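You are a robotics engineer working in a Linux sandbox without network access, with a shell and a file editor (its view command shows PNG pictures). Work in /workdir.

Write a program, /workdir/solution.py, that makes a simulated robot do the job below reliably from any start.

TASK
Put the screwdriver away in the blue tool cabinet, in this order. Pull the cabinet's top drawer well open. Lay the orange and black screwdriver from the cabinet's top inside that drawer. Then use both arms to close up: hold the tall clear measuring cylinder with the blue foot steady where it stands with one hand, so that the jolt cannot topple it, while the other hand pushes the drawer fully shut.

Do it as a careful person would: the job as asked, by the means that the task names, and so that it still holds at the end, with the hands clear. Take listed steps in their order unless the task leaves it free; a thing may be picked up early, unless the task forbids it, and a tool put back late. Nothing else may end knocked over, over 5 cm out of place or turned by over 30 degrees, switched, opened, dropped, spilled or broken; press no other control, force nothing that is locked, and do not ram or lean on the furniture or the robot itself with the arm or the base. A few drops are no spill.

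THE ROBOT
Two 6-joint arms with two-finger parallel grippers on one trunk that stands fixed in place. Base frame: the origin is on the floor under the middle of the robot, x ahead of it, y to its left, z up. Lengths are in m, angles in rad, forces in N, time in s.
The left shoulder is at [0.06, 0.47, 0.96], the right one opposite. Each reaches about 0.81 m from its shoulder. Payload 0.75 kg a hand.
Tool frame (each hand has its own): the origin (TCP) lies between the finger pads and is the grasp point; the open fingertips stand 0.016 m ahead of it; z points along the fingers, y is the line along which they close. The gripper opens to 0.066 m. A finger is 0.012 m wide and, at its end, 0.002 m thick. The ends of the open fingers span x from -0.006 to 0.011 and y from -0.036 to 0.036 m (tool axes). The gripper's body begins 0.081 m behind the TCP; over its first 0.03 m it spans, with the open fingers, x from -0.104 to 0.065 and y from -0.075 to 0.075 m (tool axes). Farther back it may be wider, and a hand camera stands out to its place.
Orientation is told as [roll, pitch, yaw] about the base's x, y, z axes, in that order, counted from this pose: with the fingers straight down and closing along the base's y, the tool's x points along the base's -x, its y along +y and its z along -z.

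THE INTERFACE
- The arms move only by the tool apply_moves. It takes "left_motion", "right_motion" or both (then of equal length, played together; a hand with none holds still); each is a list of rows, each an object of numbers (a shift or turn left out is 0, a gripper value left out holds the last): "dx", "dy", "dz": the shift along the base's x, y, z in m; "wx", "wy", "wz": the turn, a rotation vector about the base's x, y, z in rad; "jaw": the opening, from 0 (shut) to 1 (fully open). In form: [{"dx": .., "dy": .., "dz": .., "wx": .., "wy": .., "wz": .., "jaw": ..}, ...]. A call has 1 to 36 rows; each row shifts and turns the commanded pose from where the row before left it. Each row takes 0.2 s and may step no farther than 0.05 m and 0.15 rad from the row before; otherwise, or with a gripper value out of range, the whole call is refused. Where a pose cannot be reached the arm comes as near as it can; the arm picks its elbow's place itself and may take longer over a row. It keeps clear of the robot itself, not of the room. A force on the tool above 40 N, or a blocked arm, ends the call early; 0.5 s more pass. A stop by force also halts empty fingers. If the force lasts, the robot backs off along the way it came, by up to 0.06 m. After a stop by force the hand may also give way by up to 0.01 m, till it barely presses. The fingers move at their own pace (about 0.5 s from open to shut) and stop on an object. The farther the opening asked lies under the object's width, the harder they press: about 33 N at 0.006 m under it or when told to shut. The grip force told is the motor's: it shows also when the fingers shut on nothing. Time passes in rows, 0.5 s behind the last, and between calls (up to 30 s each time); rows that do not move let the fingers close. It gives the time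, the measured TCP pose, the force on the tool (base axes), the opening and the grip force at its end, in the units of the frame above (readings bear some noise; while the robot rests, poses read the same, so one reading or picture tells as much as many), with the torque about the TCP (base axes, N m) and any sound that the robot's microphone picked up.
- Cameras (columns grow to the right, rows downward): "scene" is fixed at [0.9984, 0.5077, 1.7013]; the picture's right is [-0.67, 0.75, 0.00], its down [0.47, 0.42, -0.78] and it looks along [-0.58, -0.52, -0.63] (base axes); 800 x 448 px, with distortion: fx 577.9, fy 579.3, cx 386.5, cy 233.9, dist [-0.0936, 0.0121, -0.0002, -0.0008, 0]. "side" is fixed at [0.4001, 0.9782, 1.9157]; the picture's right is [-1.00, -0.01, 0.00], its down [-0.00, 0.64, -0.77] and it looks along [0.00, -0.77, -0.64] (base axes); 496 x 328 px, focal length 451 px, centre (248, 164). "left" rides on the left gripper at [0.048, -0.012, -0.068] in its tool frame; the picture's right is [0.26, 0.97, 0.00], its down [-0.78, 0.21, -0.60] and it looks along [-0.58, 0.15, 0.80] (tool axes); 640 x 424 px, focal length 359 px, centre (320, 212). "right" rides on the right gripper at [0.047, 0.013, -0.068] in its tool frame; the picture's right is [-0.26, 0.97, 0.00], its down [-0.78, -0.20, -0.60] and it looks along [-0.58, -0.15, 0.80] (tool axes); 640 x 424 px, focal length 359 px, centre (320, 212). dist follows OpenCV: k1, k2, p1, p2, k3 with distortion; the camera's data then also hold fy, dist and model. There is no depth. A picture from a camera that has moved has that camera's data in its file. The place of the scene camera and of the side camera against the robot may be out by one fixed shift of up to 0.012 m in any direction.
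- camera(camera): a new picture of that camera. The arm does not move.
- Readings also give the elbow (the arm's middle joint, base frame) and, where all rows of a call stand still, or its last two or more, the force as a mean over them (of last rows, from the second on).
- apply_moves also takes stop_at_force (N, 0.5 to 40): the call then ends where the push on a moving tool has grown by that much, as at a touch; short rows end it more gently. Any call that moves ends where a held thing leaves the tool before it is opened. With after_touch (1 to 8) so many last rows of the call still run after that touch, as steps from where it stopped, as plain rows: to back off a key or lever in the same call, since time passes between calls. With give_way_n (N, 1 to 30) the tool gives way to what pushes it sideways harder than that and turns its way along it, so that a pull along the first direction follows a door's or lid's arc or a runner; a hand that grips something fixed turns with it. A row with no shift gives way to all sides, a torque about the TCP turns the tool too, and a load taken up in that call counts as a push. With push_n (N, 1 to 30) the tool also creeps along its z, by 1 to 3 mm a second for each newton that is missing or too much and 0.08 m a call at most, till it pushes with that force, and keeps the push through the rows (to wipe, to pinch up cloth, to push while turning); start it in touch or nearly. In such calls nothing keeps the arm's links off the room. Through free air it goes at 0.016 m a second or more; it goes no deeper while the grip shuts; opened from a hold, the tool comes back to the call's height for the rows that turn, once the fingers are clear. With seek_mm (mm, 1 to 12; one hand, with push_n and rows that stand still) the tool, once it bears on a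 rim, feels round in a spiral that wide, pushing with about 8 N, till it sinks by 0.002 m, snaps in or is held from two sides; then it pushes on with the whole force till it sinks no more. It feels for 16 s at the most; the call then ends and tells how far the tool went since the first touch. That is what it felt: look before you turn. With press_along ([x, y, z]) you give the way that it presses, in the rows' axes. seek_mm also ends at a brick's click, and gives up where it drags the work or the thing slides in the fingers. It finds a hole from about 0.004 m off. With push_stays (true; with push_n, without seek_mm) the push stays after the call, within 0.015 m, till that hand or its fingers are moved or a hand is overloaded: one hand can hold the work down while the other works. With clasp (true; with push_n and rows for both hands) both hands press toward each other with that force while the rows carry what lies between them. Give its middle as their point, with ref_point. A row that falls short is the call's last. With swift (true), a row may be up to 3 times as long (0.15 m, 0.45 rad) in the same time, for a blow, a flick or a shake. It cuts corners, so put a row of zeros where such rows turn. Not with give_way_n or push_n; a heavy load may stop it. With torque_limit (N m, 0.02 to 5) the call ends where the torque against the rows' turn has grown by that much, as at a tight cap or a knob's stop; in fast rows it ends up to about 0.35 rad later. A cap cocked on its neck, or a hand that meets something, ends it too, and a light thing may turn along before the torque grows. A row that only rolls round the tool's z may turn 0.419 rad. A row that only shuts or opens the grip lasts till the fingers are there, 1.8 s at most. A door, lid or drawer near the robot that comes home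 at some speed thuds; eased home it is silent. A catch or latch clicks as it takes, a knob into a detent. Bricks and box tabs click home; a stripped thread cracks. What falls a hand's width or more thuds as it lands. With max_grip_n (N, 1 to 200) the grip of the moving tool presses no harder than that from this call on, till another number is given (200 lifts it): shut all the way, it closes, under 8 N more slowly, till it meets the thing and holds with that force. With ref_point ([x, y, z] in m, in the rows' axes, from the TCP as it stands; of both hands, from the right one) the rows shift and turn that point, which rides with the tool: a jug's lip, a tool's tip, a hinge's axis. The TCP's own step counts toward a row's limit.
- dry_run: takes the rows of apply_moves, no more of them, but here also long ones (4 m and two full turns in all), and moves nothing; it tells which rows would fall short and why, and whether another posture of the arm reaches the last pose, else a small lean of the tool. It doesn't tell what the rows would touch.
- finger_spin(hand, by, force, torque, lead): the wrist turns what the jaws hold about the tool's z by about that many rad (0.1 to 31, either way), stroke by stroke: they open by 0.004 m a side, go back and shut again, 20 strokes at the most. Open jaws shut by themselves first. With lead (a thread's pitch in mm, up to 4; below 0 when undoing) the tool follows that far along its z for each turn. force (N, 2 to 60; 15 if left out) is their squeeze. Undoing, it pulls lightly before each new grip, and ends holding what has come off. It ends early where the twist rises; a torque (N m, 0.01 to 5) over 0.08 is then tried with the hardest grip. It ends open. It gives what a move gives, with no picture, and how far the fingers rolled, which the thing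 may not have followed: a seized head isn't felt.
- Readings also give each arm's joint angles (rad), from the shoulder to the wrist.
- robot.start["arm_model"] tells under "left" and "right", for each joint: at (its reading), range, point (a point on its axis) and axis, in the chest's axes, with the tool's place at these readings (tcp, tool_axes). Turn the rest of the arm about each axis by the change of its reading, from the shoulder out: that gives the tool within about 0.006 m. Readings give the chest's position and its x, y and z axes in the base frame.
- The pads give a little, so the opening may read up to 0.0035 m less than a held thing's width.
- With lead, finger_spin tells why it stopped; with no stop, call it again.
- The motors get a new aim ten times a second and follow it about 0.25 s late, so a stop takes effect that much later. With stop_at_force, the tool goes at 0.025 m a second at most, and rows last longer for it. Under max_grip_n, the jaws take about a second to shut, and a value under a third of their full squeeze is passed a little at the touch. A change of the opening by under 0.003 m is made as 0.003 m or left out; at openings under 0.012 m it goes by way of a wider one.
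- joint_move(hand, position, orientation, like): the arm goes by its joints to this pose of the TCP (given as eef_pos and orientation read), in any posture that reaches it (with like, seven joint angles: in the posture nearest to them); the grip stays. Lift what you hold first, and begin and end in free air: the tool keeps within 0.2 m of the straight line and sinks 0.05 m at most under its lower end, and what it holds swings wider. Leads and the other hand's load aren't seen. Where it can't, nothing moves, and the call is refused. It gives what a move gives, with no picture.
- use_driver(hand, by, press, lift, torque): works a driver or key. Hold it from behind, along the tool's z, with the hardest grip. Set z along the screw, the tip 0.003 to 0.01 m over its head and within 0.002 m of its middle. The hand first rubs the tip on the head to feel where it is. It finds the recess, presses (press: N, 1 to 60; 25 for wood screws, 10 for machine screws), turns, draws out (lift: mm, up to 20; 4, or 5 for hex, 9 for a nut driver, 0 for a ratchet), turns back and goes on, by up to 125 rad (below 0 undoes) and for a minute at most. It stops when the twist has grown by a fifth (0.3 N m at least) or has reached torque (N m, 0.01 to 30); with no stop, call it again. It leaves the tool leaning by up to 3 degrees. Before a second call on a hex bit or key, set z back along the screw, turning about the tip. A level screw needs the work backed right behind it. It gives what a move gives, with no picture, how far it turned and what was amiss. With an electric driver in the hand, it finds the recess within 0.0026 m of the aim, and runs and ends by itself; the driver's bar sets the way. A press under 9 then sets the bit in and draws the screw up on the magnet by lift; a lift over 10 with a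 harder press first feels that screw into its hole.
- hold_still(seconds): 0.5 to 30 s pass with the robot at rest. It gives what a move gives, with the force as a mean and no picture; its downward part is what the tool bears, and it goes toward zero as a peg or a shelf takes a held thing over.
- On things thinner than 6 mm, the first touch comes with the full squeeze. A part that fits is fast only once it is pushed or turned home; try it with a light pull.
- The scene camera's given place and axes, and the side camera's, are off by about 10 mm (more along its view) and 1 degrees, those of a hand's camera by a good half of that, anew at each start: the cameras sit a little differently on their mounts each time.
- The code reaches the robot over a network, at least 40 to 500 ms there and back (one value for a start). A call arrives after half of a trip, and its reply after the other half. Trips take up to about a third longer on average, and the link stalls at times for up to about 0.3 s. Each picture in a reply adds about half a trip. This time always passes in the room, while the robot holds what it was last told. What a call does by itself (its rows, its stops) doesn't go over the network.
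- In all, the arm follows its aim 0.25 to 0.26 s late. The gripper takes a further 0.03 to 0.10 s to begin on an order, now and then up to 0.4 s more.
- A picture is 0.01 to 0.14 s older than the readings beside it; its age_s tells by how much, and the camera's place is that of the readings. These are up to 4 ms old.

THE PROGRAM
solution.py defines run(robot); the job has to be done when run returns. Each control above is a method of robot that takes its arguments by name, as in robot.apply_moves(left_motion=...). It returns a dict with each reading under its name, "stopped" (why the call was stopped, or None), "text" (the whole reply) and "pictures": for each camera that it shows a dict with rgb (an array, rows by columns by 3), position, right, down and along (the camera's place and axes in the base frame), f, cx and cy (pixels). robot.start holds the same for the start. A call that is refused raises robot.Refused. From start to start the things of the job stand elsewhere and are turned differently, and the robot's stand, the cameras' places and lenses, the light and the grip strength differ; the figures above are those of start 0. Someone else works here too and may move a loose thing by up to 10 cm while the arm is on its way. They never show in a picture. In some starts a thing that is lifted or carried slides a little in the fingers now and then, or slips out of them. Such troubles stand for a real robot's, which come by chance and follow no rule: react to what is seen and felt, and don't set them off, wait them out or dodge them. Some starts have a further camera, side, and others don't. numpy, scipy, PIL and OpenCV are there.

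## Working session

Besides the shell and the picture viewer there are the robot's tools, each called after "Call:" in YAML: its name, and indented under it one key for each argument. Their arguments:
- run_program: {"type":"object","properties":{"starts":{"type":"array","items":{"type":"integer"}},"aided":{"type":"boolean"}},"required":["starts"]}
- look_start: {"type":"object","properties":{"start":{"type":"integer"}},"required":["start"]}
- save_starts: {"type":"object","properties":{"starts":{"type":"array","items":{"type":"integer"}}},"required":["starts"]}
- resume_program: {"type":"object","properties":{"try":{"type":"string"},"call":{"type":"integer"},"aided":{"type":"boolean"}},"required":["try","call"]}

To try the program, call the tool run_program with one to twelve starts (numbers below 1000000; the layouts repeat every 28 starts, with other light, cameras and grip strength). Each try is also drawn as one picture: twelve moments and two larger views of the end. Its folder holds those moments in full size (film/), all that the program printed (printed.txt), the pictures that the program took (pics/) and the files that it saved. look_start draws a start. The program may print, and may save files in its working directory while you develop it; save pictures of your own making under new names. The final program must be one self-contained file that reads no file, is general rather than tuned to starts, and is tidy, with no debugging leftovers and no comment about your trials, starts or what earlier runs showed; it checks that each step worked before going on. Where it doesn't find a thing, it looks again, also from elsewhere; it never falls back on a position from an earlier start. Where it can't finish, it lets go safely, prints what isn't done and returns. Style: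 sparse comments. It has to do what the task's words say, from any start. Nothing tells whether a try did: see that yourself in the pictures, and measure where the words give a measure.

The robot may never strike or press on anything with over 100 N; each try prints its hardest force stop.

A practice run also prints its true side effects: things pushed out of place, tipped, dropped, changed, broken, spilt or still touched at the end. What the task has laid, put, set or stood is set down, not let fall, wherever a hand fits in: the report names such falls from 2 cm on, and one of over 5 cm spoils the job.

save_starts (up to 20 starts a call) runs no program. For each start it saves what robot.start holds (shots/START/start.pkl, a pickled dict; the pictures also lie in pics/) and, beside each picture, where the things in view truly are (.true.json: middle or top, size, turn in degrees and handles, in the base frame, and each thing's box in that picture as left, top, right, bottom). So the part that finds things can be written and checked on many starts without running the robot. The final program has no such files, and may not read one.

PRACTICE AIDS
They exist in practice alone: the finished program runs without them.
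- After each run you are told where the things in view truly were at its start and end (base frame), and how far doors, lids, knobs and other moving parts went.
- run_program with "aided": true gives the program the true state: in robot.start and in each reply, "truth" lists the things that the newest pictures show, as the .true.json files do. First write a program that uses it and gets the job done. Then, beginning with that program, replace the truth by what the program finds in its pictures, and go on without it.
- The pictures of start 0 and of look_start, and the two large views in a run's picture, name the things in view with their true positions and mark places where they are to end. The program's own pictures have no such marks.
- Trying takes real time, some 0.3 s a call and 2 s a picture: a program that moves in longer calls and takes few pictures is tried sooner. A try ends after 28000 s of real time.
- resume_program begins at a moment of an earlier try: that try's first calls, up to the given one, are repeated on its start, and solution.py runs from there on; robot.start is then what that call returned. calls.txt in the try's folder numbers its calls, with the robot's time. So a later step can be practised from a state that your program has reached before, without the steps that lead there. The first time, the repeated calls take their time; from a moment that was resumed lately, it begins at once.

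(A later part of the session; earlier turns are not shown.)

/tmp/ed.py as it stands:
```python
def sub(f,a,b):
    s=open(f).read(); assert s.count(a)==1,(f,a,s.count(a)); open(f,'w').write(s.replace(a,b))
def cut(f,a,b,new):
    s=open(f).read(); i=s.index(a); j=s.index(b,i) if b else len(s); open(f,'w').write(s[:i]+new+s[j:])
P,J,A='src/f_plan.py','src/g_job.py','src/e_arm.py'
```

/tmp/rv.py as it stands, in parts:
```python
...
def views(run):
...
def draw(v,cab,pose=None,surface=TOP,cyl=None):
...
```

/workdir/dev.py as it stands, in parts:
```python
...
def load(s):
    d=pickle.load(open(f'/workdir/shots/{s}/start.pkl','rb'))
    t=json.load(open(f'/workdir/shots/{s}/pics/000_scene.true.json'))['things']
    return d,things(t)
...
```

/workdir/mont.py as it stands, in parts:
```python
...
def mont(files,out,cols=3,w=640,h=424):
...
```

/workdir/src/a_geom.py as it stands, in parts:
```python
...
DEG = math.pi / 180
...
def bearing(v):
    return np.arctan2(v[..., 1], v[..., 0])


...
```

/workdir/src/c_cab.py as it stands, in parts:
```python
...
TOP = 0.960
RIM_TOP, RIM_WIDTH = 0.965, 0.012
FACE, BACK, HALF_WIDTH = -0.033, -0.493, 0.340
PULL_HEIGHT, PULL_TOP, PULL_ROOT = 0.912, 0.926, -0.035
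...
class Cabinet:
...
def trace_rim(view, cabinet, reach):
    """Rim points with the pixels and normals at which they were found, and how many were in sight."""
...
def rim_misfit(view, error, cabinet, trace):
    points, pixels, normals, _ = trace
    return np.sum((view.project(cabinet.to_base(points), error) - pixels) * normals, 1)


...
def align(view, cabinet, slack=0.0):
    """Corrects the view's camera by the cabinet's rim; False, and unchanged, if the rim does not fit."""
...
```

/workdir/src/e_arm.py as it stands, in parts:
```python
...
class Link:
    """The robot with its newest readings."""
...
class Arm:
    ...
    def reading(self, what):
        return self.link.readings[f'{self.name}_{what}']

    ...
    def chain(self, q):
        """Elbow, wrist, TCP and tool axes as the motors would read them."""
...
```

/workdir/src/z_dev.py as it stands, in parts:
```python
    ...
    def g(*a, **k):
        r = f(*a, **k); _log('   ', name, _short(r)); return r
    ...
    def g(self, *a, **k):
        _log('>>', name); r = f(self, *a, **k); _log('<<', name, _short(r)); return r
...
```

```bash
cd /workdir; grep -n "find_cylinder" runs/012_start115/log.txt | tail -9 | cut -c1-100; cat > /tmp/t6.py <<'E'
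exec(open('/tmp/rv.py').read()); from mont import mont
tags,get,cab=views('runs/012_start115'); print(tags[-14:])
V=[get(t) for t in ('123_right','127_right','148_scene','149_side')]
mont([draw(v,cab,cyl=np.array([.735,-.336])) for v in V],'pics/z.png',2)
E
python3 /tmp/t6.py
```

```text
173:    find_cylinder [ 0.736 -0.332] yaw 67.2 z 0.96 m 1.38
174:    find_cylinder [ 0.736 -0.332] yaw 67.2 z 0.96 m 1.38
187:    find_cylinder [ 0.742 -0.343] yaw 69.2 z 0.96 m 1.61
188:    find_cylinder [ 0.742 -0.343] yaw 69.2 z 0.96 m 1.61
192:    find_cylinder [ 0.742 -0.345] yaw 8.8 z 0.96 m 1.38
193:    find_cylinder [ 0.742 -0.345] yaw 8.8 z 0.96 m 1.38
223:    find_cylinder [ 0.735 -0.326] yaw 8.8 z 0.96 m 0.90
235:    find_cylinder [ 0.734 -0.325] yaw 11.7 z 0.96 m 1.39
236:    find_cylinder [ 0.734 -0.325] yaw 11.7 z 0.96 m 1.39
['113_scene', '114_side', '115_scene', '116_side', '121_scene', '122_side', '123_right', '125_scene', '126_side', '127_right', '148_scene', '149_side', '156_scene', '157_side']
```

View /workdir/pics/z.png

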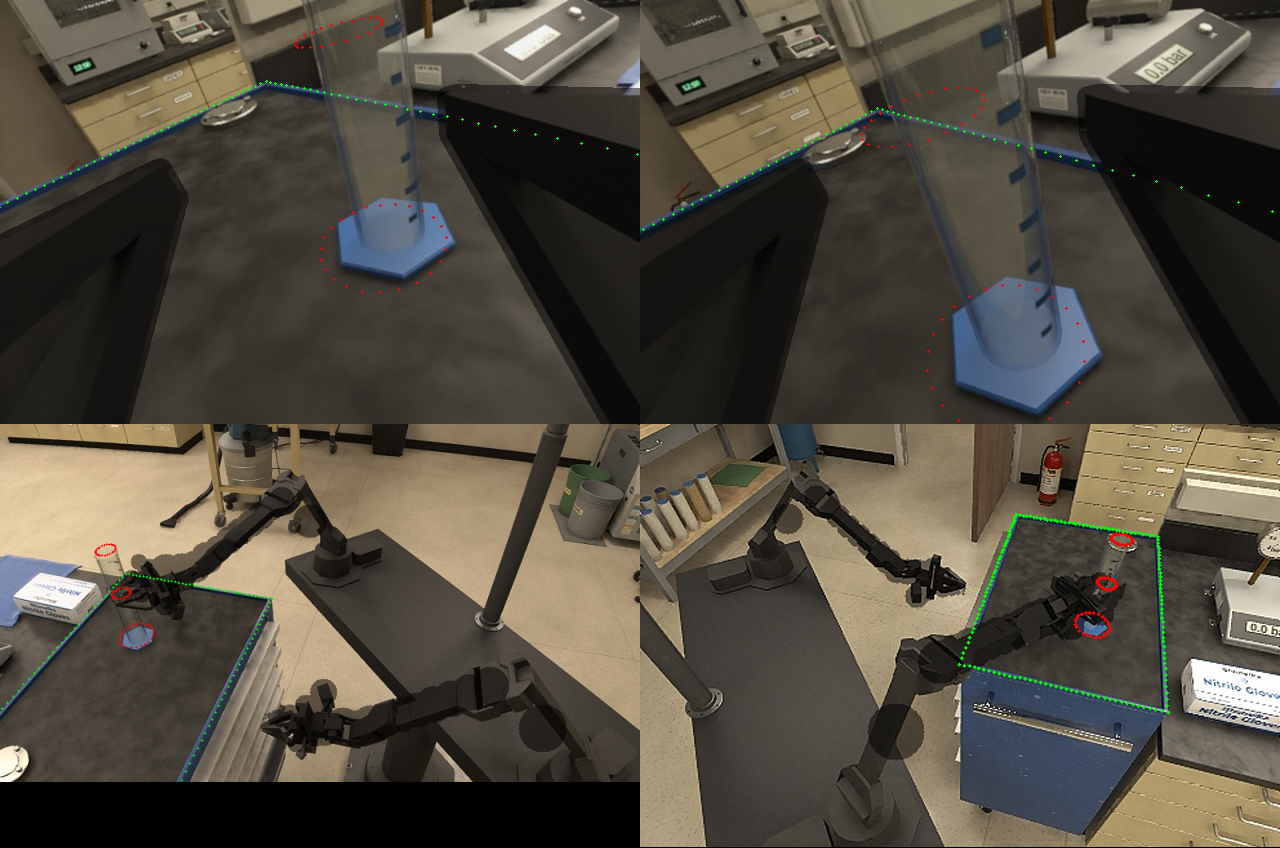

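```bash
cd /workdir; python3 - <<'E'
exec(open('/tmp/ed.py').read())
sub('src/c_cab.py',"RIM_TOP, RIM_WIDTH = 0.965, 0.012\nFACE, BACK, HALF_WIDTH = -0.033, -0.493, 0.340","RIM_TOP, RIM_WIDTH = 0.9695, 0.011\nFACE, BACK, HALF_WIDTH = -0.030, -0.492, 0.3405")
E
cat > /tmp/t9.py <<'E'
exec(open('/tmp/rv.py').read()); import dev
class Rb: pass
runs=['runs/010_start0']+sorted(glob.glob('runs/011_*'))+sorted(glob.glob('runs/012_*'))
OUT=[]
for run in runs:
    s=int(run.split('start')[1])%28; d,T=dev.load(s); h,a,u=dev.cab(T); true=Cabinet(*h[:2],bearing(a))
    r=Rb(); r.start=d; link=Link(r); tags,get,cab=views(run); rec,_=pickle.load(open(run+'/rec.pkl','rb')); n=0
    for x in rec:
        if x[0]=='call': link.readings=x[4]; continue
        t=x[1]['tag']
        if not ('left' in t or 'right' in t): continue
        n+=1
        if n<=2: continue
        arm=link.arms['right' in t]; v=get(t); v.error=np.zeros(6); v.spread=np.array([.01]*3+[3*DEG]*3)
        if not align(v,true): continue
        tr=trace_rim(v,true,3); m=rim_misfit(v,v.error,true,tr); g=abs(m)<1.5
        Jm=np.stack([(rim_misfit(v,v.error+1e-5*e,true,tr)-m)/1e-5 for e in np.eye(6)],1)[g]
        info=Jm.T@Jm/(g.sum()/12)   # about a dozen independent points at 1 px
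        OUT.append((run,arm.name,t,arm.joints,v.error.copy(),info,g.sum(),np.array(arm.reading('wrist_force'))))
pickle.dump(OUT,open('/tmp/handerr.pkl','wb'))
E
python3 /tmp/t9.py; cat > /tmp/t10.py <<'E'
exec(open('/tmp/rv.py').read()); import dev
np.set_printoptions(precision=1,suppress=True,linewidth=200)
class Rb: pass
r=Rb(); r.start=dev.load(0)[0]; link=Link(r)
for run,name,t,q,e,info,n,F in pickle.load(open('/tmp/handerr.pkl','rb')):
    if name=='right' and run[-3:] in ('115','127','t14','t26'):
        arm=link.arms[1]; R=arm.chain(q)[3]; sd=np.sqrt(np.diag(np.linalg.inv(info+np.diag(1/np.array([.01]*3+[3*DEG]*3)**2))))
        print(run[-3:],t[:3],n,'q',q,'shift',e[:3]*1e3,'tool',e[:3]@R*1e3,'twist',e[3:]@R/DEG,'sd',sd[:3]*1e3,sd[3:]/DEG)
E
python3 /tmp/t10.py
```

```text
t14 010 138 q [ 0.5 -0.2  1.1  0.   1.7  0. ] shift [ 2.5 -1.4 -4.2] tool [ 0.8 -2.4  4.4] twist [ 0.7  2.5 -1.9] sd [2.  3.1 3.7] [0.3 0.4 0.3]
t14 032 51 q [ 0.4  0.5  1.1 -0.1  0.7 -2. ] shift [-0.9 -3.1 -6.5] tool [-0.7  6.6  2.9] twist [-2.2 -0.3 -2.4] sd [8.4 8.7 5.6] [0.6 0.6 1.5]
t14 036 38 q [ 0.4  0.7  0.9 -0.1  0.7 -1.9] shift [-2.2 -2.2 -5.6] tool [-2.   6.   1.3] twist [-2.6  0.1 -2.2] sd [9.6 9.6 9. ] [0.9 0.9 2.9]
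t14 040 48 q [ 0.4  0.7  0.7 -0.1  0.9 -2. ] shift [-1.1 -3.5 -7.2] tool [-1.   7.5  2.9] twist [-2.2 -0.4 -2.3] sd [8.5 8.7 5.6] [0.6 0.6 1.2]
t14 046 44 q [ 0.4  0.5  1.1 -0.1  0.6 -2. ] shift [-2.  -2.2 -5.3] tool [-1.8  5.6  1.4] twist [-2.6  0.  -2.2] sd [8.7 9.3 7.9] [0.9 0.6 2. ]
t14 050 38 q [ 0.3  0.8  0.8 -0.   0.7 -2.1] shift [-1.9 -1.9 -5.4] tool [-2.   5.5  1.5] twist [-2.7  0.  -2.1] sd [9.6 9.6 9. ] [0.9 0.9 2.9]
t14 060 37 q [ 0.3  0.9  0.5 -0.   0.9 -2.1] shift [-2.6 -2.3 -5.2] tool [-1.9  5.9  0.6] twist [-2.7 -0.1 -2.3] sd [8.8 9.4 8.2] [1.  0.7 1.8]
t14 066 43 q [ 0.4  0.5  1.1 -0.2  0.6 -1.9] shift [-1.9 -3.  -6.2] tool [-1.2  6.9  1.7] twist [-2.6  0.3 -2. ] sd [8.7 9.4 8.1] [0.9 0.6 1.9]
t14 070 38 q [ 0.4  0.8  0.8 -0.2  0.7 -1.9] shift [-3.3 -3.3 -6.7] tool [-1.8  8.   0.7] twist [-2.5  0.2 -2.1] sd [9.6 9.6 9. ] [0.9 0.9 2.9]
t14 080 36 q [ 0.4  0.9  0.5 -0.1  0.8 -1.9] shift [-2.8 -2.8 -5.8] tool [-1.6  6.8  0.5] twist [-2.6  0.1 -2.2] sd [8.6 9.4 8.4] [1.  0.7 1.8]
t14 086 41 q [ 0.4  0.5  1.1 -0.2  0.6 -1.9] shift [-2.4 -3.3 -6.3] tool [-1.3  7.3  1.3] twist [-2.5  0.2 -2. ] sd [8.8 9.4 8.1] [0.9 0.6 1.9]
t14 090 38 q [ 0.4  0.8  0.8 -0.2  0.7 -1.9] shift [-2.8 -2.8 -6.3] tool [-1.8  7.2  1.1] twist [-2.5  0.3 -2.1] sd [9.6 9.6 9. ] [0.9 0.9 2.9]
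t14 120 125 q [-0.  -0.1  2.2  2.6  0.6  0.5] shift [7.5 6.7 5.6] tool [ 5.3 -4.4  9.2] twist [ 2.2  2.1 -2.4] sd [3.3 3.2 2.4] [0.3 0.3 0.4]
t14 124 98 q [0.  0.1 2.  2.6 0.5 0.5] shift [2.1 1.5 4.6] tool [ 4.6 -1.1  2.2] twist [ 2.   2.4 -2.4] sd [4.6 6.2 4.7] [0.4 0.4 0.5]
t26 010 148 q [ 0.5 -0.2  1.1 -0.   1.6  0. ] shift [-2.1  1.7 -1.5] tool [1.6 2.5 0.8] twist [-2.7  0.6  1.4] sd [2.  3.4 3.9] [0.3 0.4 0.3]
t26 032 78 q [ 0.6  0.5  1.  -0.3  0.9 -1.3] shift [ 2.7 -7.  -2.4] tool [7.1 2.4 2.3] twist [-1.7 -1.7  3.5] sd [7.9 7.8 6. ] [0.6 0.6 0.6]
t26 036 71 q [ 0.6  0.7  0.8 -0.3  0.9 -1.3] shift [ 1.7 -7.3 -3.9] tool [6.7 4.2 2.8] twist [-1.5 -2.   3.5] sd [8.  7.9 4. ] [0.5 0.5 0.7]
t26 066 117 q [ 0.5 -0.   2.1 -2.5  0.7 -0.6] shift [  4.7 -16.2  -0.3] tool [-1.4 16.6  2.2] twist [-3.4 -0.1  3.3] sd [3.5 4.  2.6] [0.3 0.3 0.5]
t26 070 92 q [ 0.5  0.2  1.9 -2.6  0.5 -0.5] shift [  4.6 -10.1   3.5] tool [ 3.  11.   2.6] twist [-3.5 -0.1  3.2] sd [4.9 7.5 3.7] [0.4 0.3 0.6]
115 010 127 q [ 0.4 -0.2  1.1  0.   1.7 -0. ] shift [3.3 4.4 5. ] tool [-6.6  2.6 -2.2] twist [ 3.2 -2.6 -1.1] sd [2.2 3.7 4.4] [0.3 0.4 0.4]
115 030 17 q [0.5 0.5 0.9 0.4 1.1 2.8] shift [ 2.2 -2.1  9.5] tool [ 6.2  1.2 -7.7] twist [-0.4  0.1 -1.3] sd [8.1 8.1 3.9] [2.4 2.4 0.9]
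115 034 22 q [0.5 0.6 0.6 0.3 1.4 3. ] shift [ 2.5 -2.5  5.2] tool [ 3.7  2.5 -4.5] twist [-1.6  0.1 -0.9] sd [8.7 8.7 6.3] [2.3 2.3 0.7]
115 040 17 q [0.5 0.6 0.9 0.4 1.1 2.8] shift [ 2.1 -2.1  7.9] tool [ 5.3  1.  -6.5] twist [-0.4 -0.2 -1.1] sd [8.1 8.1 3.8] [2.4 2.4 0.9]
115 044 22 q [0.4 0.6 0.6 0.4 1.4 2.9] shift [ 2.5 -2.5  5.3] tool [ 3.8  2.2 -4.6] twist [-1.7  0.1 -0.8] sd [8.7 8.7 6.3] [2.3 2.3 0.7]
115 050 16 q [0.5 0.6 0.9 0.4 1.1 2.8] shift [ 2.4 -2.4  9.9] tool [ 6.5  1.1 -8.1] twist [-0.6  0.1 -1.1] sd [8.1 8.1 3.9] [2.4 2.4 0.9]
115 054 23 q [0.4 0.6 0.6 0.4 1.4 2.9] shift [ 2.5 -2.5  4.9] tool [ 3.5  2.4 -4.3] twist [-1.6  0.2 -0.8] sd [8.7 8.7 6.2] [2.3 2.3 0.7]
115 060 63 q [ 0.6  0.5  1.   0.   1.  -0.1] shift [-7.   3.  -0.2] tool [ 2.9  6.8 -1.9] twist [ 2.6 -3.2 -3.9] sd [7.4 7.2 8.5] [0.9 0.8 0.4]
115 064 71 q [ 0.6  0.5  0.7  0.   1.3 -0.1] shift [-6.2  4.3  1.1] tool [ 1.   7.2 -2.1] twist [ 3.1 -2.9 -2.8] sd [5.8 7.  5.4] [0.6 0.6 0.4]
115 070 16 q [0.4 0.5 0.9 0.4 1.1 2.9] shift [ 2.8 -2.8  7.4] tool [ 5.3  2.4 -6.1] twist [-0.2  0.2 -1.2] sd [8.2 8.2 3.9] [2.4 2.4 1.1]
115 090 16 q [0.5 0.5 0.9 0.3 1.1 2.9] shift [ 2.9 -2.9  8.3] tool [ 5.7  2.4 -6.9] twist [-0.3  0.4 -1.2] sd [8.2 8.2 3.9] [2.4 2.4 1. ]
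115 123 69 q [ 0.3  0.2  1.9 -2.7  0.6 -0.3] shift [ -7.8   6.6 -14.6] tool [-14.7  -6.2  -8. ] twist [ 5.7 -1.4 -2.9] sd [9.3 9.1 4.6] [0.5 0.4 0.8]
115 127 37 q [ 0.2  0.4  1.6 -2.6  0.5 -0.4] shift [-11.4   9.2 -14.3] tool [-14.4  -8.3 -12. ] twist [ 5.2 -1.3 -2.8] sd [8.8 8.8 4.9] [0.5 0.4 0.8]
127 010 157 q [ 0.6 -0.2  1.1  0.   1.6 -0. ] shift [-1.4  4.   0.8] tool [-1.2  4.1 -0.2] twist [-3.8 -0.8  0.8] sd [1.9 3.6 4.2] [0.3 0.4 0.3]
127 032 76 q [ 0.7  0.5  1.  -0.3  1.1  0.5] shift [ 3.4 -3.  -2.2] tool [-0.6 -3.9  3.2] twist [-2.9  1.   2.9] sd [5.6 6.2 4.4] [0.4 0.5 0.3]
127 036 67 q [ 0.7  0.7  0.9 -0.3  1.   0.4] shift [ 4.6 -3.9 -0.1] tool [-2.3 -5.2  2.1] twist [-2.9  1.1  3.1] sd [6.2 6.5 4.8] [0.3 0.5 0.4]
127 053 29 q [ 0.9  0.6  0.9 -0.1  1.  -0. ] shift [-0.2 -0.7 -1.9] tool [ 1.7 -0.1  1.1] twist [-0.5  0.2  2.1] sd [9.2 8.9 6. ] [1.3 1.1 0.9]
127 065 158 q [0.2 0.  2.1 2.6 0.6 0.4] shift [  6.5 -19.3   2. ] tool [ 0.8 20.1 -3.7] twist [-4.   0.2  3.5] sd [3.1 3.2 1.7] [0.3 0.4 0.3]
127 069 130 q [0.3 0.2 1.9 2.6 0.5 0.4] shift [  6.9 -19.6   1.5] tool [ 0.9 20.5 -3.6] twist [-3.6  0.2  3.7] sd [3.1 3.1 2.1] [0.3 0.4 0.4]
```

```bash
cd /workdir && ls && wc -l src/*.py && cat build.sh && cat src/a_geom.py src/b_view.py
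```

```text
build.sh
dev.py
exp
fitcab.py
fitfing.py
fixedcams.pkl
handviews.pkl
lags.py
mont.py
mounts.pkl
peek.py
pics
reach.py
runs
sec.sh
shots
slope.py
solution.py
src
start0
tab.py
testalign.py
testfind.py
testfixed.py
testplan.py
   98 src/a_geom.py
   84 src/b_view.py
  246 src/c_cab.py
  140 src/d_find.py
  193 src/e_arm.py
  233 src/f_plan.py
  368 src/g_job.py
   73 src/z_dev.py
 1435 total
#!/bin/bash
cd /workdir
if [ "$1" = final ]; then cat src/[a-g]_*.py > solution.py; else cat src/[a-g]_*.py src/z_dev.py $2 > solution.py; fi
python3 -c "import solution" && wc -l solution.py
"""Put the screwdriver into the cabinet's top drawer, then shut it while holding the cylinder."""
import contextlib
import copy
import math
from collections import namedtuple

import cv2
import numpy as np
from scipy.optimize import least_squares
from scipy.spatial.transform import Rotation

UP = np.array([0.0, 0.0, 1.0])
DOWN = np.diag([-1.0, 1.0, -1.0])
DEG = math.pi / 180


class Trouble(Exception):
    """A step that cannot be finished."""


# ---------------------------------------------------------------- geometry

def unit(v):
    v = np.asarray(v, float)
    return v / np.linalg.norm(v, axis=-1, keepdims=True)


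def wrap(angle):
    return (angle + math.pi) % (2 * math.pi) - math.pi


def excess(value):
    return np.maximum(value, 0)


def level(angle):
    return np.stack([np.cos(angle), np.sin(angle), np.zeros_like(angle)], -1)


def bearing(v):
    return np.arctan2(v[..., 1], v[..., 0])


def about(i, j, angle):
    """Rotation matrices that turn axis i toward axis j."""
    matrix = np.zeros(np.shape(angle) + (3, 3)) + np.eye(3)
    matrix[..., i, i] = matrix[..., j, j] = np.cos(angle)
    matrix[..., j, i], matrix[..., i, j] = np.sin(angle), -np.sin(angle)
    return matrix


def rot_x(angle):
    return about(1, 2, angle)


def rot_y(angle):
    return about(2, 0, angle)


def rot_z(angle):
    return about(0, 1, angle)


def inverted(axes):
    return np.swapaxes(axes, -1, -2)


def apply(axes, vectors):
    return (axes @ vectors[..., None])[..., 0]


def turn(vector):
    return cv2.Rodrigues(np.asarray(vector, float))[0]


def turn_between(a, b):
    return Rotation.from_matrix(b @ a.T).as_rotvec()


def aim(heading, dip, roll=0.0):
    """Tool axes for fingers that point `dip` under the horizon."""
    return rot_z(heading) @ rot_y(math.pi / 2 + dip) @ rot_z(roll)


def line(a, b, count):
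    return np.linspace(np.asarray(a, float), np.asarray(b, float), count)


def optimise(cost, low, high, seed=None):
    """The cheapest parameters between the bounds, and their cost; with a seed, only near that."""
    random, low, high = np.random.default_rng(0), np.array(low, float), np.array(high, float)
    samples = random.uniform(low, high, (4000, len(low))) if seed is None else np.array([seed])
    for spread in ((0.15, 0.1, 0.07, 0.045, 0.03) if seed is None else ()) + (0.015, 0.015, 0.006):
        best = samples[np.argsort(cost(samples))[:15]]
        others = random.choice(best, 500) + random.normal(size=(500, len(low))) * spread * (high - low)
        samples = np.vstack([best, others.clip(low, high)])
    costs = cost(samples)
    return samples[np.argmin(costs)], costs.min()

# ---------------------------------------------------------------- pictures

class View:
    """A picture with its camera; `axes` has the rows right, down, along."""

    def __init__(self, picture):
        self.rgb = np.asarray(picture['rgb'])[..., :3].astype(np.float32)
        self.place = np.array(picture['position'], float)
        self.axes = Rotation.from_matrix([picture[k] for k in ('right', 'down', 'along')]).as_matrix()
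        self.focal = np.array([picture['f'], picture.get('fy', picture['f'])], float)
        self.centre = np.array([picture['cx'], picture['cy']], float) - 0.5
        self.dist = np.array(picture.get('dist', np.zeros(5)), float)
        self.pivot = self.place.copy()
        self.error, self.weight = np.zeros(6), 1.0
        self.spread = np.array([0.012] * 3 + [1.0 * DEG] * 3)
        self.free = np.ones(self.rgb.shape[:2], np.float32)
        r, g, b = cv2.split(cv2.GaussianBlur(self.rgb, (0, 0), 0.8))
        self.light = np.log(r + g + b + 15)
        self.blue = (b - r) / (b + r + 16)
        self.orange = (r - g) / (r + g + 16)

    def pixels(self, q):
        """Pixels of points given in the camera's axes; far outside for those it cannot see."""
        depth = np.maximum(q[..., 2], 1e-4)
        x, y = q[..., 0] / depth, q[..., 1] / depth
        k1, k2, p1, p2, k3 = self.dist
        r2 = np.minimum(x * x + y * y, 2.0)
        gain = 1 + r2 * (k1 + r2 * (k2 + r2 * k3))
        x, y = (x * gain + 2 * p1 * x * y + p2 * (r2 + 2 * x * x),
                y * gain + 2 * p2 * x * y + p1 * (r2 + 2 * y * y))
        return np.clip(np.stack([x, y], -1) * self.focal + self.centre, -9000, 9000)

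    def pose(self, error=None):
        """The camera's place and axes after a shift and a turn about the pivot."""
        error = self.error if error is None else error
        swing = turn(error[3:])
        return self.pivot + error[:3] + swing @ (self.place - self.pivot), self.axes @ swing.T

    def project(self, points, error=None):
        place, axes = self.pose(error)
        return self.pixels((np.asarray(points) - place) @ axes.T)

    def on_plane(self, pixels, height):
        flat = (np.asarray(pixels, float).reshape(-1, 1, 2) - self.centre) / self.focal
        flat = cv2.undistortPoints(flat, np.eye(3), self.dist).reshape(-1, 2)
        place, axes = self.pose()
        rays = np.c_[flat, np.ones(len(flat))] @ axes
        return place + rays * ((height - place[2]) / np.minimum(rays[:, 2], -1e-3))[:, None]

    def sees(self, points):
        return sample(self.free, self.project(points)) > 0.5


def sample(image, pixels):
    """Image values at any array of pixels; 0 outside."""
    flat = np.asarray(pixels, np.float32).reshape(-1, 2)
    padded = np.zeros((len(flat) // 1024 + 1, 1024, 2), np.float32)
    padded.reshape(-1, 2)[:len(flat)] = flat
    values = cv2.remap(image, padded, None, cv2.INTER_LINEAR, borderValue=0)
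    return values.reshape(-1)[:len(flat)].reshape(np.shape(pixels)[:-1])


def find_steps(image, free, pixels, normals, reach):
    """Along each normal, the offset and height of the strongest rise in the image."""
    offsets = np.arange(-reach - 2, reach + 2.1, 0.5)
    spots = pixels[:, None] + offsets[:, None] * normals[:, None]
    values, usable = sample(image, spots), sample(free, spots) > 0.99
    rise = (values[:, 6:] - values[:, :-6]) * (usable[:, 6:] & usable[:, :-6])
    offsets = offsets[3:-3]
    best = np.argmax((rise * (1 - 0.4 * (offsets / reach) ** 2))[:, 1:-1], axis=1) + 1
    before, peak, after = (rise[np.arange(len(rise)), best + k] for k in (-1, 0, 1))
    fine = np.clip((after - before) / np.maximum(2 * (2 * peak - before - after), 1e-6), -1, 1)
    return offsets[best] + 0.5 * fine, peak * (np.minimum(before, after) > 0)


def edge_normals(project, points, tangents, outward):
    """Pixels of edge points, and picture normals that point to the side `outward` leads to."""
    pixels = project(points)
    along = project(points + 1e-3 * tangents) - pixels + 1e-9
    normals = unit(along[:, ::-1] * [1, -1])
    side = np.sum((project(points + 1e-3 * outward) - pixels) * normals, axis=1)
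    return pixels, normals * np.where(side < 0, -1, 1)[:, None]
```

```bash
cd /workdir && cat src/c_cab.py src/d_find.py
```

```text
def edge_set(edges):
    """Points, tangents and outward directions of edges given as (from, to, outward, count)."""
    rows = [np.c_[line(a, b, n + 2)[1:-1], np.tile(np.r_[unit(np.subtract(b, a)), out], (n, 1))]
            for a, b, out, n in edges]
    return np.split(np.vstack(rows), 3, axis=1)


def distance_to(mask):
    return cv2.distanceTransform((~mask).astype(np.uint8), cv2.DIST_L2, 3)


# ---------------------------------------------------------------- hand cameras

def finger_outline(width, side):
    """Corners of a finger's outline in tool axes: root, three at the tip, root."""
    y = width / 2
    return np.array([[-0.011, y + 0.0028, -0.014], [-0.001, y + 0.0002, 0.016], [0.0086, y + 0.0002, 0.016],
                     [0.0086, y + 0.0024, 0.016], [0.0129, y + 0.0104, -0.004]]) * [1, side, 1]


def calibrate_mount(view, width):
    """Corrects a view given in tool axes by the dark fingers in it; False if they do not show."""
    edges = []
    for side in (-1, 1):
        c = finger_outline(width, side)
        edges += [(c[0], c[1], (-1, -side, 0), 12), (c[1], c[2], (0, -side, 1), 8), (c[3], c[4], (1, side, 1), 12)]
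    points, tangents, outward = edge_set(edges)
    _, normals = edge_normals(view.project, points, tangents, outward)
    steps = np.arange(-0.021, 0.0211, 0.0015)
    shifts = np.stack(np.meshgrid(steps, steps, steps), -1).reshape(-1, 3)
    spots, soft = view.project(points - shifts[:, None]), cv2.GaussianBlur(view.light, (0, 0), 3)
    contrast = (sample(soft, spots + 5 * normals) - sample(soft, spots - 5 * normals)).clip(-1, 1)
    error = np.r_[shifts[np.argmax(contrast.mean(1))], 0, 0, 0]
    spread = np.array([0.008] * 3 + [0.2 * DEG] * 3)
    for reach in (12, 6, 4):
        pixels, normals = edge_normals(lambda p: view.project(p, error), points, tangents, outward)
        offsets, heights = find_steps(view.light, view.free, pixels, normals, reach)
        found, good = pixels + offsets[:, None] * normals, heights > 0.2
        fit = least_squares(lambda e: np.r_[np.sum((view.project(points, e) - found) * normals, 1) * good, e / spread],
                            error, loss='soft_l1', x_scale=spread)
        error = fit.x
    if np.mean(good & (abs(fit.fun[:-6]) < 2.5)) < 0.75:
        return False
    view.error = error
    return True


def mask_fingers(view, tcp, axes, width):
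    for side in (-1, 1):
        c = view.project(tcp + finger_outline(width, side) @ axes.T)
        shape = [c[1] + 900 * unit(c[0] - c[1]), c[1], c[2], c[3], c[3] + 900 * unit(c[4] - c[3])]
        shape = np.array(shape, np.int32)
        cv2.fillPoly(view.free, [shape], 0)
        cv2.polylines(view.free, [shape], True, 0, 13)


# ---------------------------------------------------------------- the cabinet
# Cabinet axes: x out along the drawer's travel, y along its pull, origin under the shut pull's middle.

TOP = 0.960
RIM_TOP, RIM_WIDTH = 0.9695, 0.011
FACE, BACK, HALF_WIDTH = -0.030, -0.492, 0.3405
PULL_HEIGHT, PULL_TOP, PULL_ROOT = 0.912, 0.926, -0.035
DRAWER_FLOOR, DRAWER_HALF_WIDTH, DRAWER_FRONT, TRAVEL = 0.852, 0.300, -0.051, 0.38


def rim_sides(inset):
    """Ends and outward direction of the four sides of the top, `inset` inside its outline."""
    front, back, half = FACE - inset, BACK + inset, HALF_WIDTH - inset
    return [(np.array(a), np.array(b), np.array(out, float)) for a, b, out in (
        ((front, -half, 0), (front, half, 0), (1, 0, 0)), ((back, -half, 0), (back, half, 0), (-1, 0, 0)),
        ((front, half, 0), (back, half, 0), (0, 1, 0)), ((front, -half, 0), (back, -half, 0), (0, -1, 0)))]


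def rim_ring(inset, height, count):
    return np.vstack([line(a, b, count) for a, b, _ in rim_sides(inset)]) + height * UP


class Cabinet:
    def __init__(self, x, y, yaw):
        self.origin, self.axes = np.array([x, y, 0.0]), rot_z(yaw)
        self.yaw, self.out = yaw, level(yaw)

    def to_base(self, points):
        return self.origin + np.asarray(points) @ self.axes.T

    def to_own(self, points):
        return (np.asarray(points) - self.origin) @ self.axes

    def has_on_top(self, points):
        x, y, _ = self.to_own(points).T
        return (x > BACK) & (x < FACE + 0.005) & (abs(y) < HALF_WIDTH)

    def has_in_drawer(self, points, opening):
        x, y, _ = self.to_own(points).T
        return (x > BACK + opening) & (x < DRAWER_FRONT + opening) & (abs(y) < DRAWER_HALF_WIDTH)

    def rim_edges(self, eye):
        """The rim's edges that are seen from `eye`, in cabinet axes, with the blue on their outward side."""
        eye, edges = self.to_own(eye), []
        for a, b, out in rim_sides(RIM_WIDTH):
            if (eye - a) @ out < 0:
                lift = RIM_TOP * UP + RIM_WIDTH * out
                edges += [(a + TOP * UP, b + TOP * UP, out, 40), (a + lift, b + lift, -out, 20)]
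            else:
                edges.append((a + RIM_TOP * UP, b + RIM_TOP * UP, out, 40))
        return edge_set(edges)


def paint_maps(view):
    """Distances in pixels to the nearest blue paint and to the nearest dark grey."""
    return distance_to(view.blue > 0.17), distance_to((view.blue < 0.1) & (view.light < math.log(400)))


def rim_cost(view, maps, paint_pixels, mat_pixels, limit):
    cost = 0
    for distances, pixels in zip(maps, (paint_pixels, mat_pixels)):
        seen = sample(view.free, pixels)
        cost = cost + (seen * np.minimum(sample(distances, pixels) / limit, 1) + 0.35 * (1 - seen)).mean(-1)
    return cost


def guess_cabinets(view):
    """A few places and turns on the floor at which the rim roughly fits the picture."""
    maps = paint_maps(view)
    paint = rim_ring(RIM_WIDTH / 2, RIM_TOP, 12)
    mat = np.vstack([rim_ring(inset, TOP, 4) for inset in (0.04, 0.15)])
    middle = np.array([(FACE + BACK) / 2, 0, 0])
    grid = np.stack(np.meshgrid(np.arange(0.35, 1.25, 0.025), np.arange(-0.75, 0.76, 0.025), [0]), -1).reshape(-1, 1, 3)
    fits, guesses = [], []
    for yaw in np.arange(90, 270, 5) * DEG:
        spots = [view.project(grid + (p - middle) @ rot_z(yaw).T) for p in (paint, mat)]
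        cost = rim_cost(view, maps, *spots, 14)
        fits += [(cost[k], grid[k, 0], yaw) for k in np.argsort(cost)[:20]]
    for _, centre, yaw in sorted(fits, key=lambda fit: fit[0]):
        yaw += math.pi * (level(yaw) @ centre > 0)
        guess = Cabinet(*(centre - rot_z(yaw) @ middle)[:2], yaw)
        if all(np.linalg.norm(guess.origin - g.origin) + 0.3 * abs(wrap(yaw - g.yaw)) > 0.12 for g in guesses):
            guesses.append(guess)
            if len(guesses) == 4:
                break
    return guesses


def search_view(view, cabinet, spread):
    """Coarse search for the camera error that lays the rim onto the blue in the picture."""
    maps, random = paint_maps(view), np.random.default_rng(0)
    rings = (rim_ring(RIM_WIDTH / 2, RIM_TOP, 20), np.vstack([rim_ring(d, TOP, 12) for d in (0.024, 0.05)]))
    rings = [cabinet.to_base(ring) - view.pivot for ring in rings]
    middle, scatter = view.error, np.diag((1.5 * spread) ** 2)
    for limit in (30, 20, 14, 10, 7, 5, 4):
        errors = random.multivariate_normal(middle, scatter, 700)
        swings = Rotation.from_rotvec(errors[:, 3:]).as_matrix()
        spots = [view.pixels(((ring - errors[:, None, :3]) @ swings + view.pivot - view.place) @ view.axes.T)
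                 for ring in rings]
        cost = rim_cost(view, maps, *spots, limit) + 0.002 * np.sum(((errors - view.error) / spread) ** 2, 1)
        elite = errors[np.argsort(cost)[:50]]
        middle, scatter = elite.mean(0), 1.3 * np.cov(elite.T)
    view.error = middle


def trace_rim(view, cabinet, reach):
    """Rim points with the pixels and normals at which they were found, and how many were in sight."""
    points, tangents, outward = cabinet.rim_edges(view.place)
    pixels, normals = edge_normals(lambda p: view.project(cabinet.to_base(p)), points, tangents, outward)
    offsets, heights = find_steps(view.blue, view.free, pixels, normals, reach)
    good = heights > 0.09
    return points[good], (pixels + offsets[:, None] * normals)[good], normals[good], np.sum(sample(view.free, pixels))


def rim_misfit(view, error, cabinet, trace):
    points, pixels, normals, _ = trace
    return np.sum((view.project(cabinet.to_base(points), error) - pixels) * normals, 1)


def soften(misfit, scale):
    return np.sign(misfit) * np.sqrt(np.log1p((misfit / scale) ** 2)) * 0.6


def align(view, cabinet, slack=0.0):
    """Corrects the view's camera by the cabinet's rim; False, and unchanged, if the rim does not fit."""
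    spread = np.hypot(view.spread, [slack, slack, 0, 0, 0, slack])
    first, best = view.error, (0, None)
    for search in (True, False):
        view.error = first
        if search:
            search_view(view, cabinet, spread)
        for reach in (10, 6, 4, 3):
            trace = trace_rim(view, cabinet, reach)
            view.error = least_squares(
                lambda e: np.r_[soften(rim_misfit(view, e, cabinet, trace), reach / 2.5), (e - first) / spread],
                view.error, x_scale=spread, max_nfev=15).x
        fitting = np.sum(abs(rim_misfit(view, view.error, cabinet, trace)) < 1.5)
        score = fitting - np.sum(((view.error - first) / spread) ** 2)
        if score > best[0] and fitting > max(15, 0.45 * trace[3]):
            best = (score, view.error)
            if fitting > 0.7 * trace[3]:
                break
    view.error = first if best[1] is None else best[1]
    return best[1] is not None


def settle_cabinet(views, cabinet):
    """The cabinet's pose that asks the least error of all these aligned views together."""
    traces = [trace_rim(view, cabinet, 3) for view in views]
    spread = np.concatenate([view.spread for view in views])

    def misfit(x):
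        moved, errors = Cabinet(*x[:3]), x[3:].reshape(-1, 6)
        rims = [soften(rim_misfit(v, e, moved, t), 1.2) for v, e, t in zip(views, errors, traces)]
        return np.concatenate(rims + [x[3:] / spread])

    start = np.concatenate([[*cabinet.origin[:2], cabinet.yaw]] + [view.error for view in views])
    x = least_squares(misfit, start, x_scale=np.r_[[0.01] * 3, spread], max_nfev=60).x
    for view, error in zip(views, x[3:].reshape(-1, 6)):
        view.error = error
    return Cabinet(*x[:3])


def locate_cabinet(views, guesses):
    """Of the guesses, refined, the one whose rim is found best in the views; None if none is found."""
    best = (0, None, None)
    for cabinet in guesses:
        trials = [copy.copy(view) for view in views]
        aligned = [view for view in trials if align(view, cabinet, 0.04)]
        if aligned:
            cabinet = settle_cabinet(aligned, cabinet)
            traces = [(view, trace_rim(view, cabinet, 3)) for view in aligned]
            score = sum(np.sum(abs(rim_misfit(v, v.error, cabinet, t)) < 1.5) - 0.5 * t[3] for v, t in traces)
            if score > best[0]:
                best = (score, cabinet, aligned)
    return best[1:]


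def measure_opening(views, cabinet, low, high):
    """How far the top drawer is out, by the edge between its blue front and its bright pull; None if unseen."""
    openings, total = np.arange(low, high, 0.001), 0
    edge = line((PULL_ROOT, -0.26, PULL_TOP), (PULL_ROOT, 0.26, PULL_TOP), 40)
    for view in views:
        spots = [view.project(cabinet.to_base(edge + (openings + d)[:, None, None] * [1, 0, 0])) for d in (-0.003, 0.003)]
        rise = sample(view.light, spots[1]) - sample(view.light, spots[0])
        fade = sample(view.blue, spots[0]) - sample(view.blue, spots[1])
        seen = sample(view.free, spots[0]) * sample(view.free, spots[1])
        total = total + np.mean(seen * np.tanh(rise.clip(0)) * np.tanh(4 * fade.clip(0)), 1)
    return openings[np.argmax(total)] if np.max(total) > 0.08 else None


# ---------------------------------------------------------------- the loose things
# A pose on a level surface is (x, y, yaw). The screwdriver's starts in its handle and points to its tip.

AXIS_HEIGHT, AXIS_SLOPE = 0.015, 0.05
BUTT, TIP = -0.047, 0.157
CAP = ((BUTT, 0), (BUTT, 0.008), (-0.044, 0.013), (-0.038, 0.016), (-0.029, 0.0165))
COLLAR = ((0.033, 0.0125), (0.042, 0.013), (0.051, 0.013), (0.057, 0.009), (0.057, 0.003))
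FOOT_RADIUS, FOOT_HEIGHT, TUBE_RADIUS, TUBE_HEIGHT = 0.043, 0.006, 0.021, 0.26


def facets(profiles, count=14):
    """Middles and normals, as long as their area, of the facets of shapes turned about x."""
    angles = np.arange(count) * 2 * math.pi / count
    spokes, along = np.c_[np.zeros(count), np.cos(angles), np.sin(angles)], np.array([1.0, 0, 0])
    middles, normals = [], []
    for profile in profiles:
        for (s0, r0), (s1, r1) in zip(profile, profile[1:]):
            middles.append(along * (s0 + s1) / 2 + spokes * (r0 + r1) / 2)
            normals.append((spokes * (s1 - s0) - along * (r1 - r0)) * math.pi * (r0 + r1) / count)
    return np.vstack(middles), np.vstack(normals)


ORANGE_FACETS = facets((CAP, COLLAR))
Sighting = namedtuple('Sighting', 'pose surface match')


def posed(poses, points, height):
    """Points of a thing in the base frame, for each of many poses."""
    c, s = np.cos(poses[:, 2:]), np.sin(poses[:, 2:])
    x, y, z = np.transpose(points)
    return np.stack([poses[:, :1] + c * x - s * y, poses[:, 1:2] + s * x + c * y, height + z + 0 * c], -1)


def climb(score, pose, step):
    """The best pose near the given one, and its score."""
    moves = np.stack(np.meshgrid(*[(0, -1, 1)] * 3), -1).reshape(-1, 3) * [1, 1, 20]
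    for _ in range(60):
        scores = score(pose + step * moves)
        best = np.argmax(scores)
        pose = pose + step * moves[best]
        step *= 1 if best else 0.5
        if step < 2e-4:
            break
    return pose, scores[best]


def driver_score(view, height):
    """Scores poses by how well the orange ends and the bright shaft match this view; about 1 at best."""
    orange = cv2.GaussianBlur(np.clip((view.orange - 0.17) / 0.06, -1, 1), (0, 0), 1.0) * view.free
    eye, (middles, normals) = view.pose()[0], ORANGE_FACETS
    middles, shaft = (p @ rot_y(AXIS_SLOPE).T for p in (middles, line((0.065, 0, 0), (0.135, 0, 0), 12)))

    def score(poses):
        points = posed(poses, middles, height)
        facing = np.sum(posed(poses * [0, 0, 1], normals, 0) * unit(eye - points), -1).clip(0)
        ends = np.sum(facing * sample(orange, view.project(points)), 1) / 1.25e-3
        spots = [view.project(posed(poses, shaft + [0, side, 0], height)) for side in (0, -0.009, 0.009)]
        on, left, right = (sample(view.light, s) for s in spots)
        seen = np.prod([sample(view.free, s) for s in spots], 0)
        return ends + 0.5 * np.mean(seen * (on - np.maximum(left, right)).clip(0, 0.4), 1) / 0.4
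    return score


def orange_spots(view, cabinet, opening):
    """The places of orange patches, by the height of the surface that they lie on."""
    _, _, stats, middles = cv2.connectedComponentsWithStats(((view.orange > 0.2) & (view.free > 0.5)).astype(np.uint8))
    areas = stats[:, cv2.CC_STAT_AREA]
    middles = middles[[k for k in np.argsort(-areas) if k and areas[k] >= 6]]
    if not len(middles):
        return {}
    high, low = (view.on_plane(middles, surface + AXIS_HEIGHT) for surface in (TOP, DRAWER_FLOOR))
    on_top = cabinet.has_on_top(high)
    return {TOP: high[on_top][:4], DRAWER_FLOOR: low[~on_top & cabinet.has_in_drawer(low, opening)][:4]}


def find_driver(views, cabinet, opening, known=None):
    """The screwdriver on the top or in the drawer, or None; where the views allow it, as already known."""
    spots, fits = [orange_spots(view, cabinet, opening) for view in views], []
    for surface in (TOP, DRAWER_FLOOR):
        scores = [driver_score(view, surface + AXIS_HEIGHT) for view in views]
        starts = np.array([(*(spot - s * level(yaw))[:2], yaw) for found in spots for spot in found.get(surface, ())
                           for s in (-0.039, 0.045) for yaw in np.arange(72) * 5 * DEG])
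        if not len(starts):
            continue

        def total(poses):
            return sum(view.weight * score(poses).clip(-0.1) for view, score in zip(views, scores))

        starts, seeds = starts[np.argsort(-total(starts))], []
        for _ in range(4):
            seeds.append((starts[0], 1.0))
            starts = starts[abs(wrap(starts[:, 2] - starts[0, 2])) > 25 * DEG]
        if known and known.surface == surface:
            seeds.append((known.pose, 1.15))
        for seed, favour in seeds:
            pose, value = climb(total, seed, 0.004)
            fits.append((value * favour, Sighting(pose, surface, sum(score(pose[None])[0].clip(0) for score in scores))))
    best = max(fits, key=lambda fit: fit[0])[1] if fits else None
    return best if best and best.match > 0.45 else None


def foot_score(view):
    """Scores poses by the rise of blue across the outline of the cylinder's six-sided foot; 1 at best."""
    blue = cv2.GaussianBlur(view.blue, (0, 0), 1.0)
    corners = [level(k * 60 * DEG) for k in range(7)]
    outline = np.vstack([line(a, b, 9)[:-1] for a, b in zip(corners, corners[1:])])
    rings = np.vstack([outline * (FOOT_RADIUS + d) for d in (-0.008, -0.002, 0.002, 0.008)])

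    def score(poses):
        spots = view.project(posed(poses, rings, TOP + FOOT_HEIGHT / 2))
        far_in, near_in, near_out, far_out = np.split(sample(blue, spots), 4, axis=1)
        seen = np.prod(np.split(sample(view.free, spots), 4, axis=1), 0)
        return np.mean(seen * (np.tanh((far_in - far_out) / 0.15) + np.tanh((near_in - near_out) / 0.15)), 1) / 2
    return score


def find_cylinder(views, cabinet):
    """The cylinder's foot on the cabinet's top, or None."""
    scores = [foot_score(view) for view in views]
    grid = np.stack(np.meshgrid(np.arange(BACK + 0.04, FACE - 0.035, 0.01), np.arange(-0.3, 0.305, 0.01), [TOP]), -1)
    grid = cabinet.to_base(grid.reshape(-1, 3))
    around = grid + 0.025 * level(np.arange(6) * 60 * DEG)[:, None]
    grid = grid[np.any([np.sum(sample(view.blue, view.project(around)) > 0.07, 0) >= 2 for view in views], 0)]
    if not len(grid):
        return None

    def total(poses):
        return sum(view.weight * score(poses) for view, score in zip(views, scores))

    starts = np.vstack([grid * [1, 1, 0] + [0, 0, yaw * DEG] for yaw in (0, 20, 40)])
    fits = [climb(total, start, 0.004) for start in starts[np.argsort(-total(starts))[:3]]]
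    pose = max(fits, key=lambda fit: fit[1])[0]
    match = sum(score(pose[None])[0] for score in scores)
    return Sighting(pose, TOP, match) if match > 0.3 else None


def has_moved(old, new, distance):
    return old.surface != new.surface or math.dist(old.pose[:2], new.pose[:2]) > distance
```

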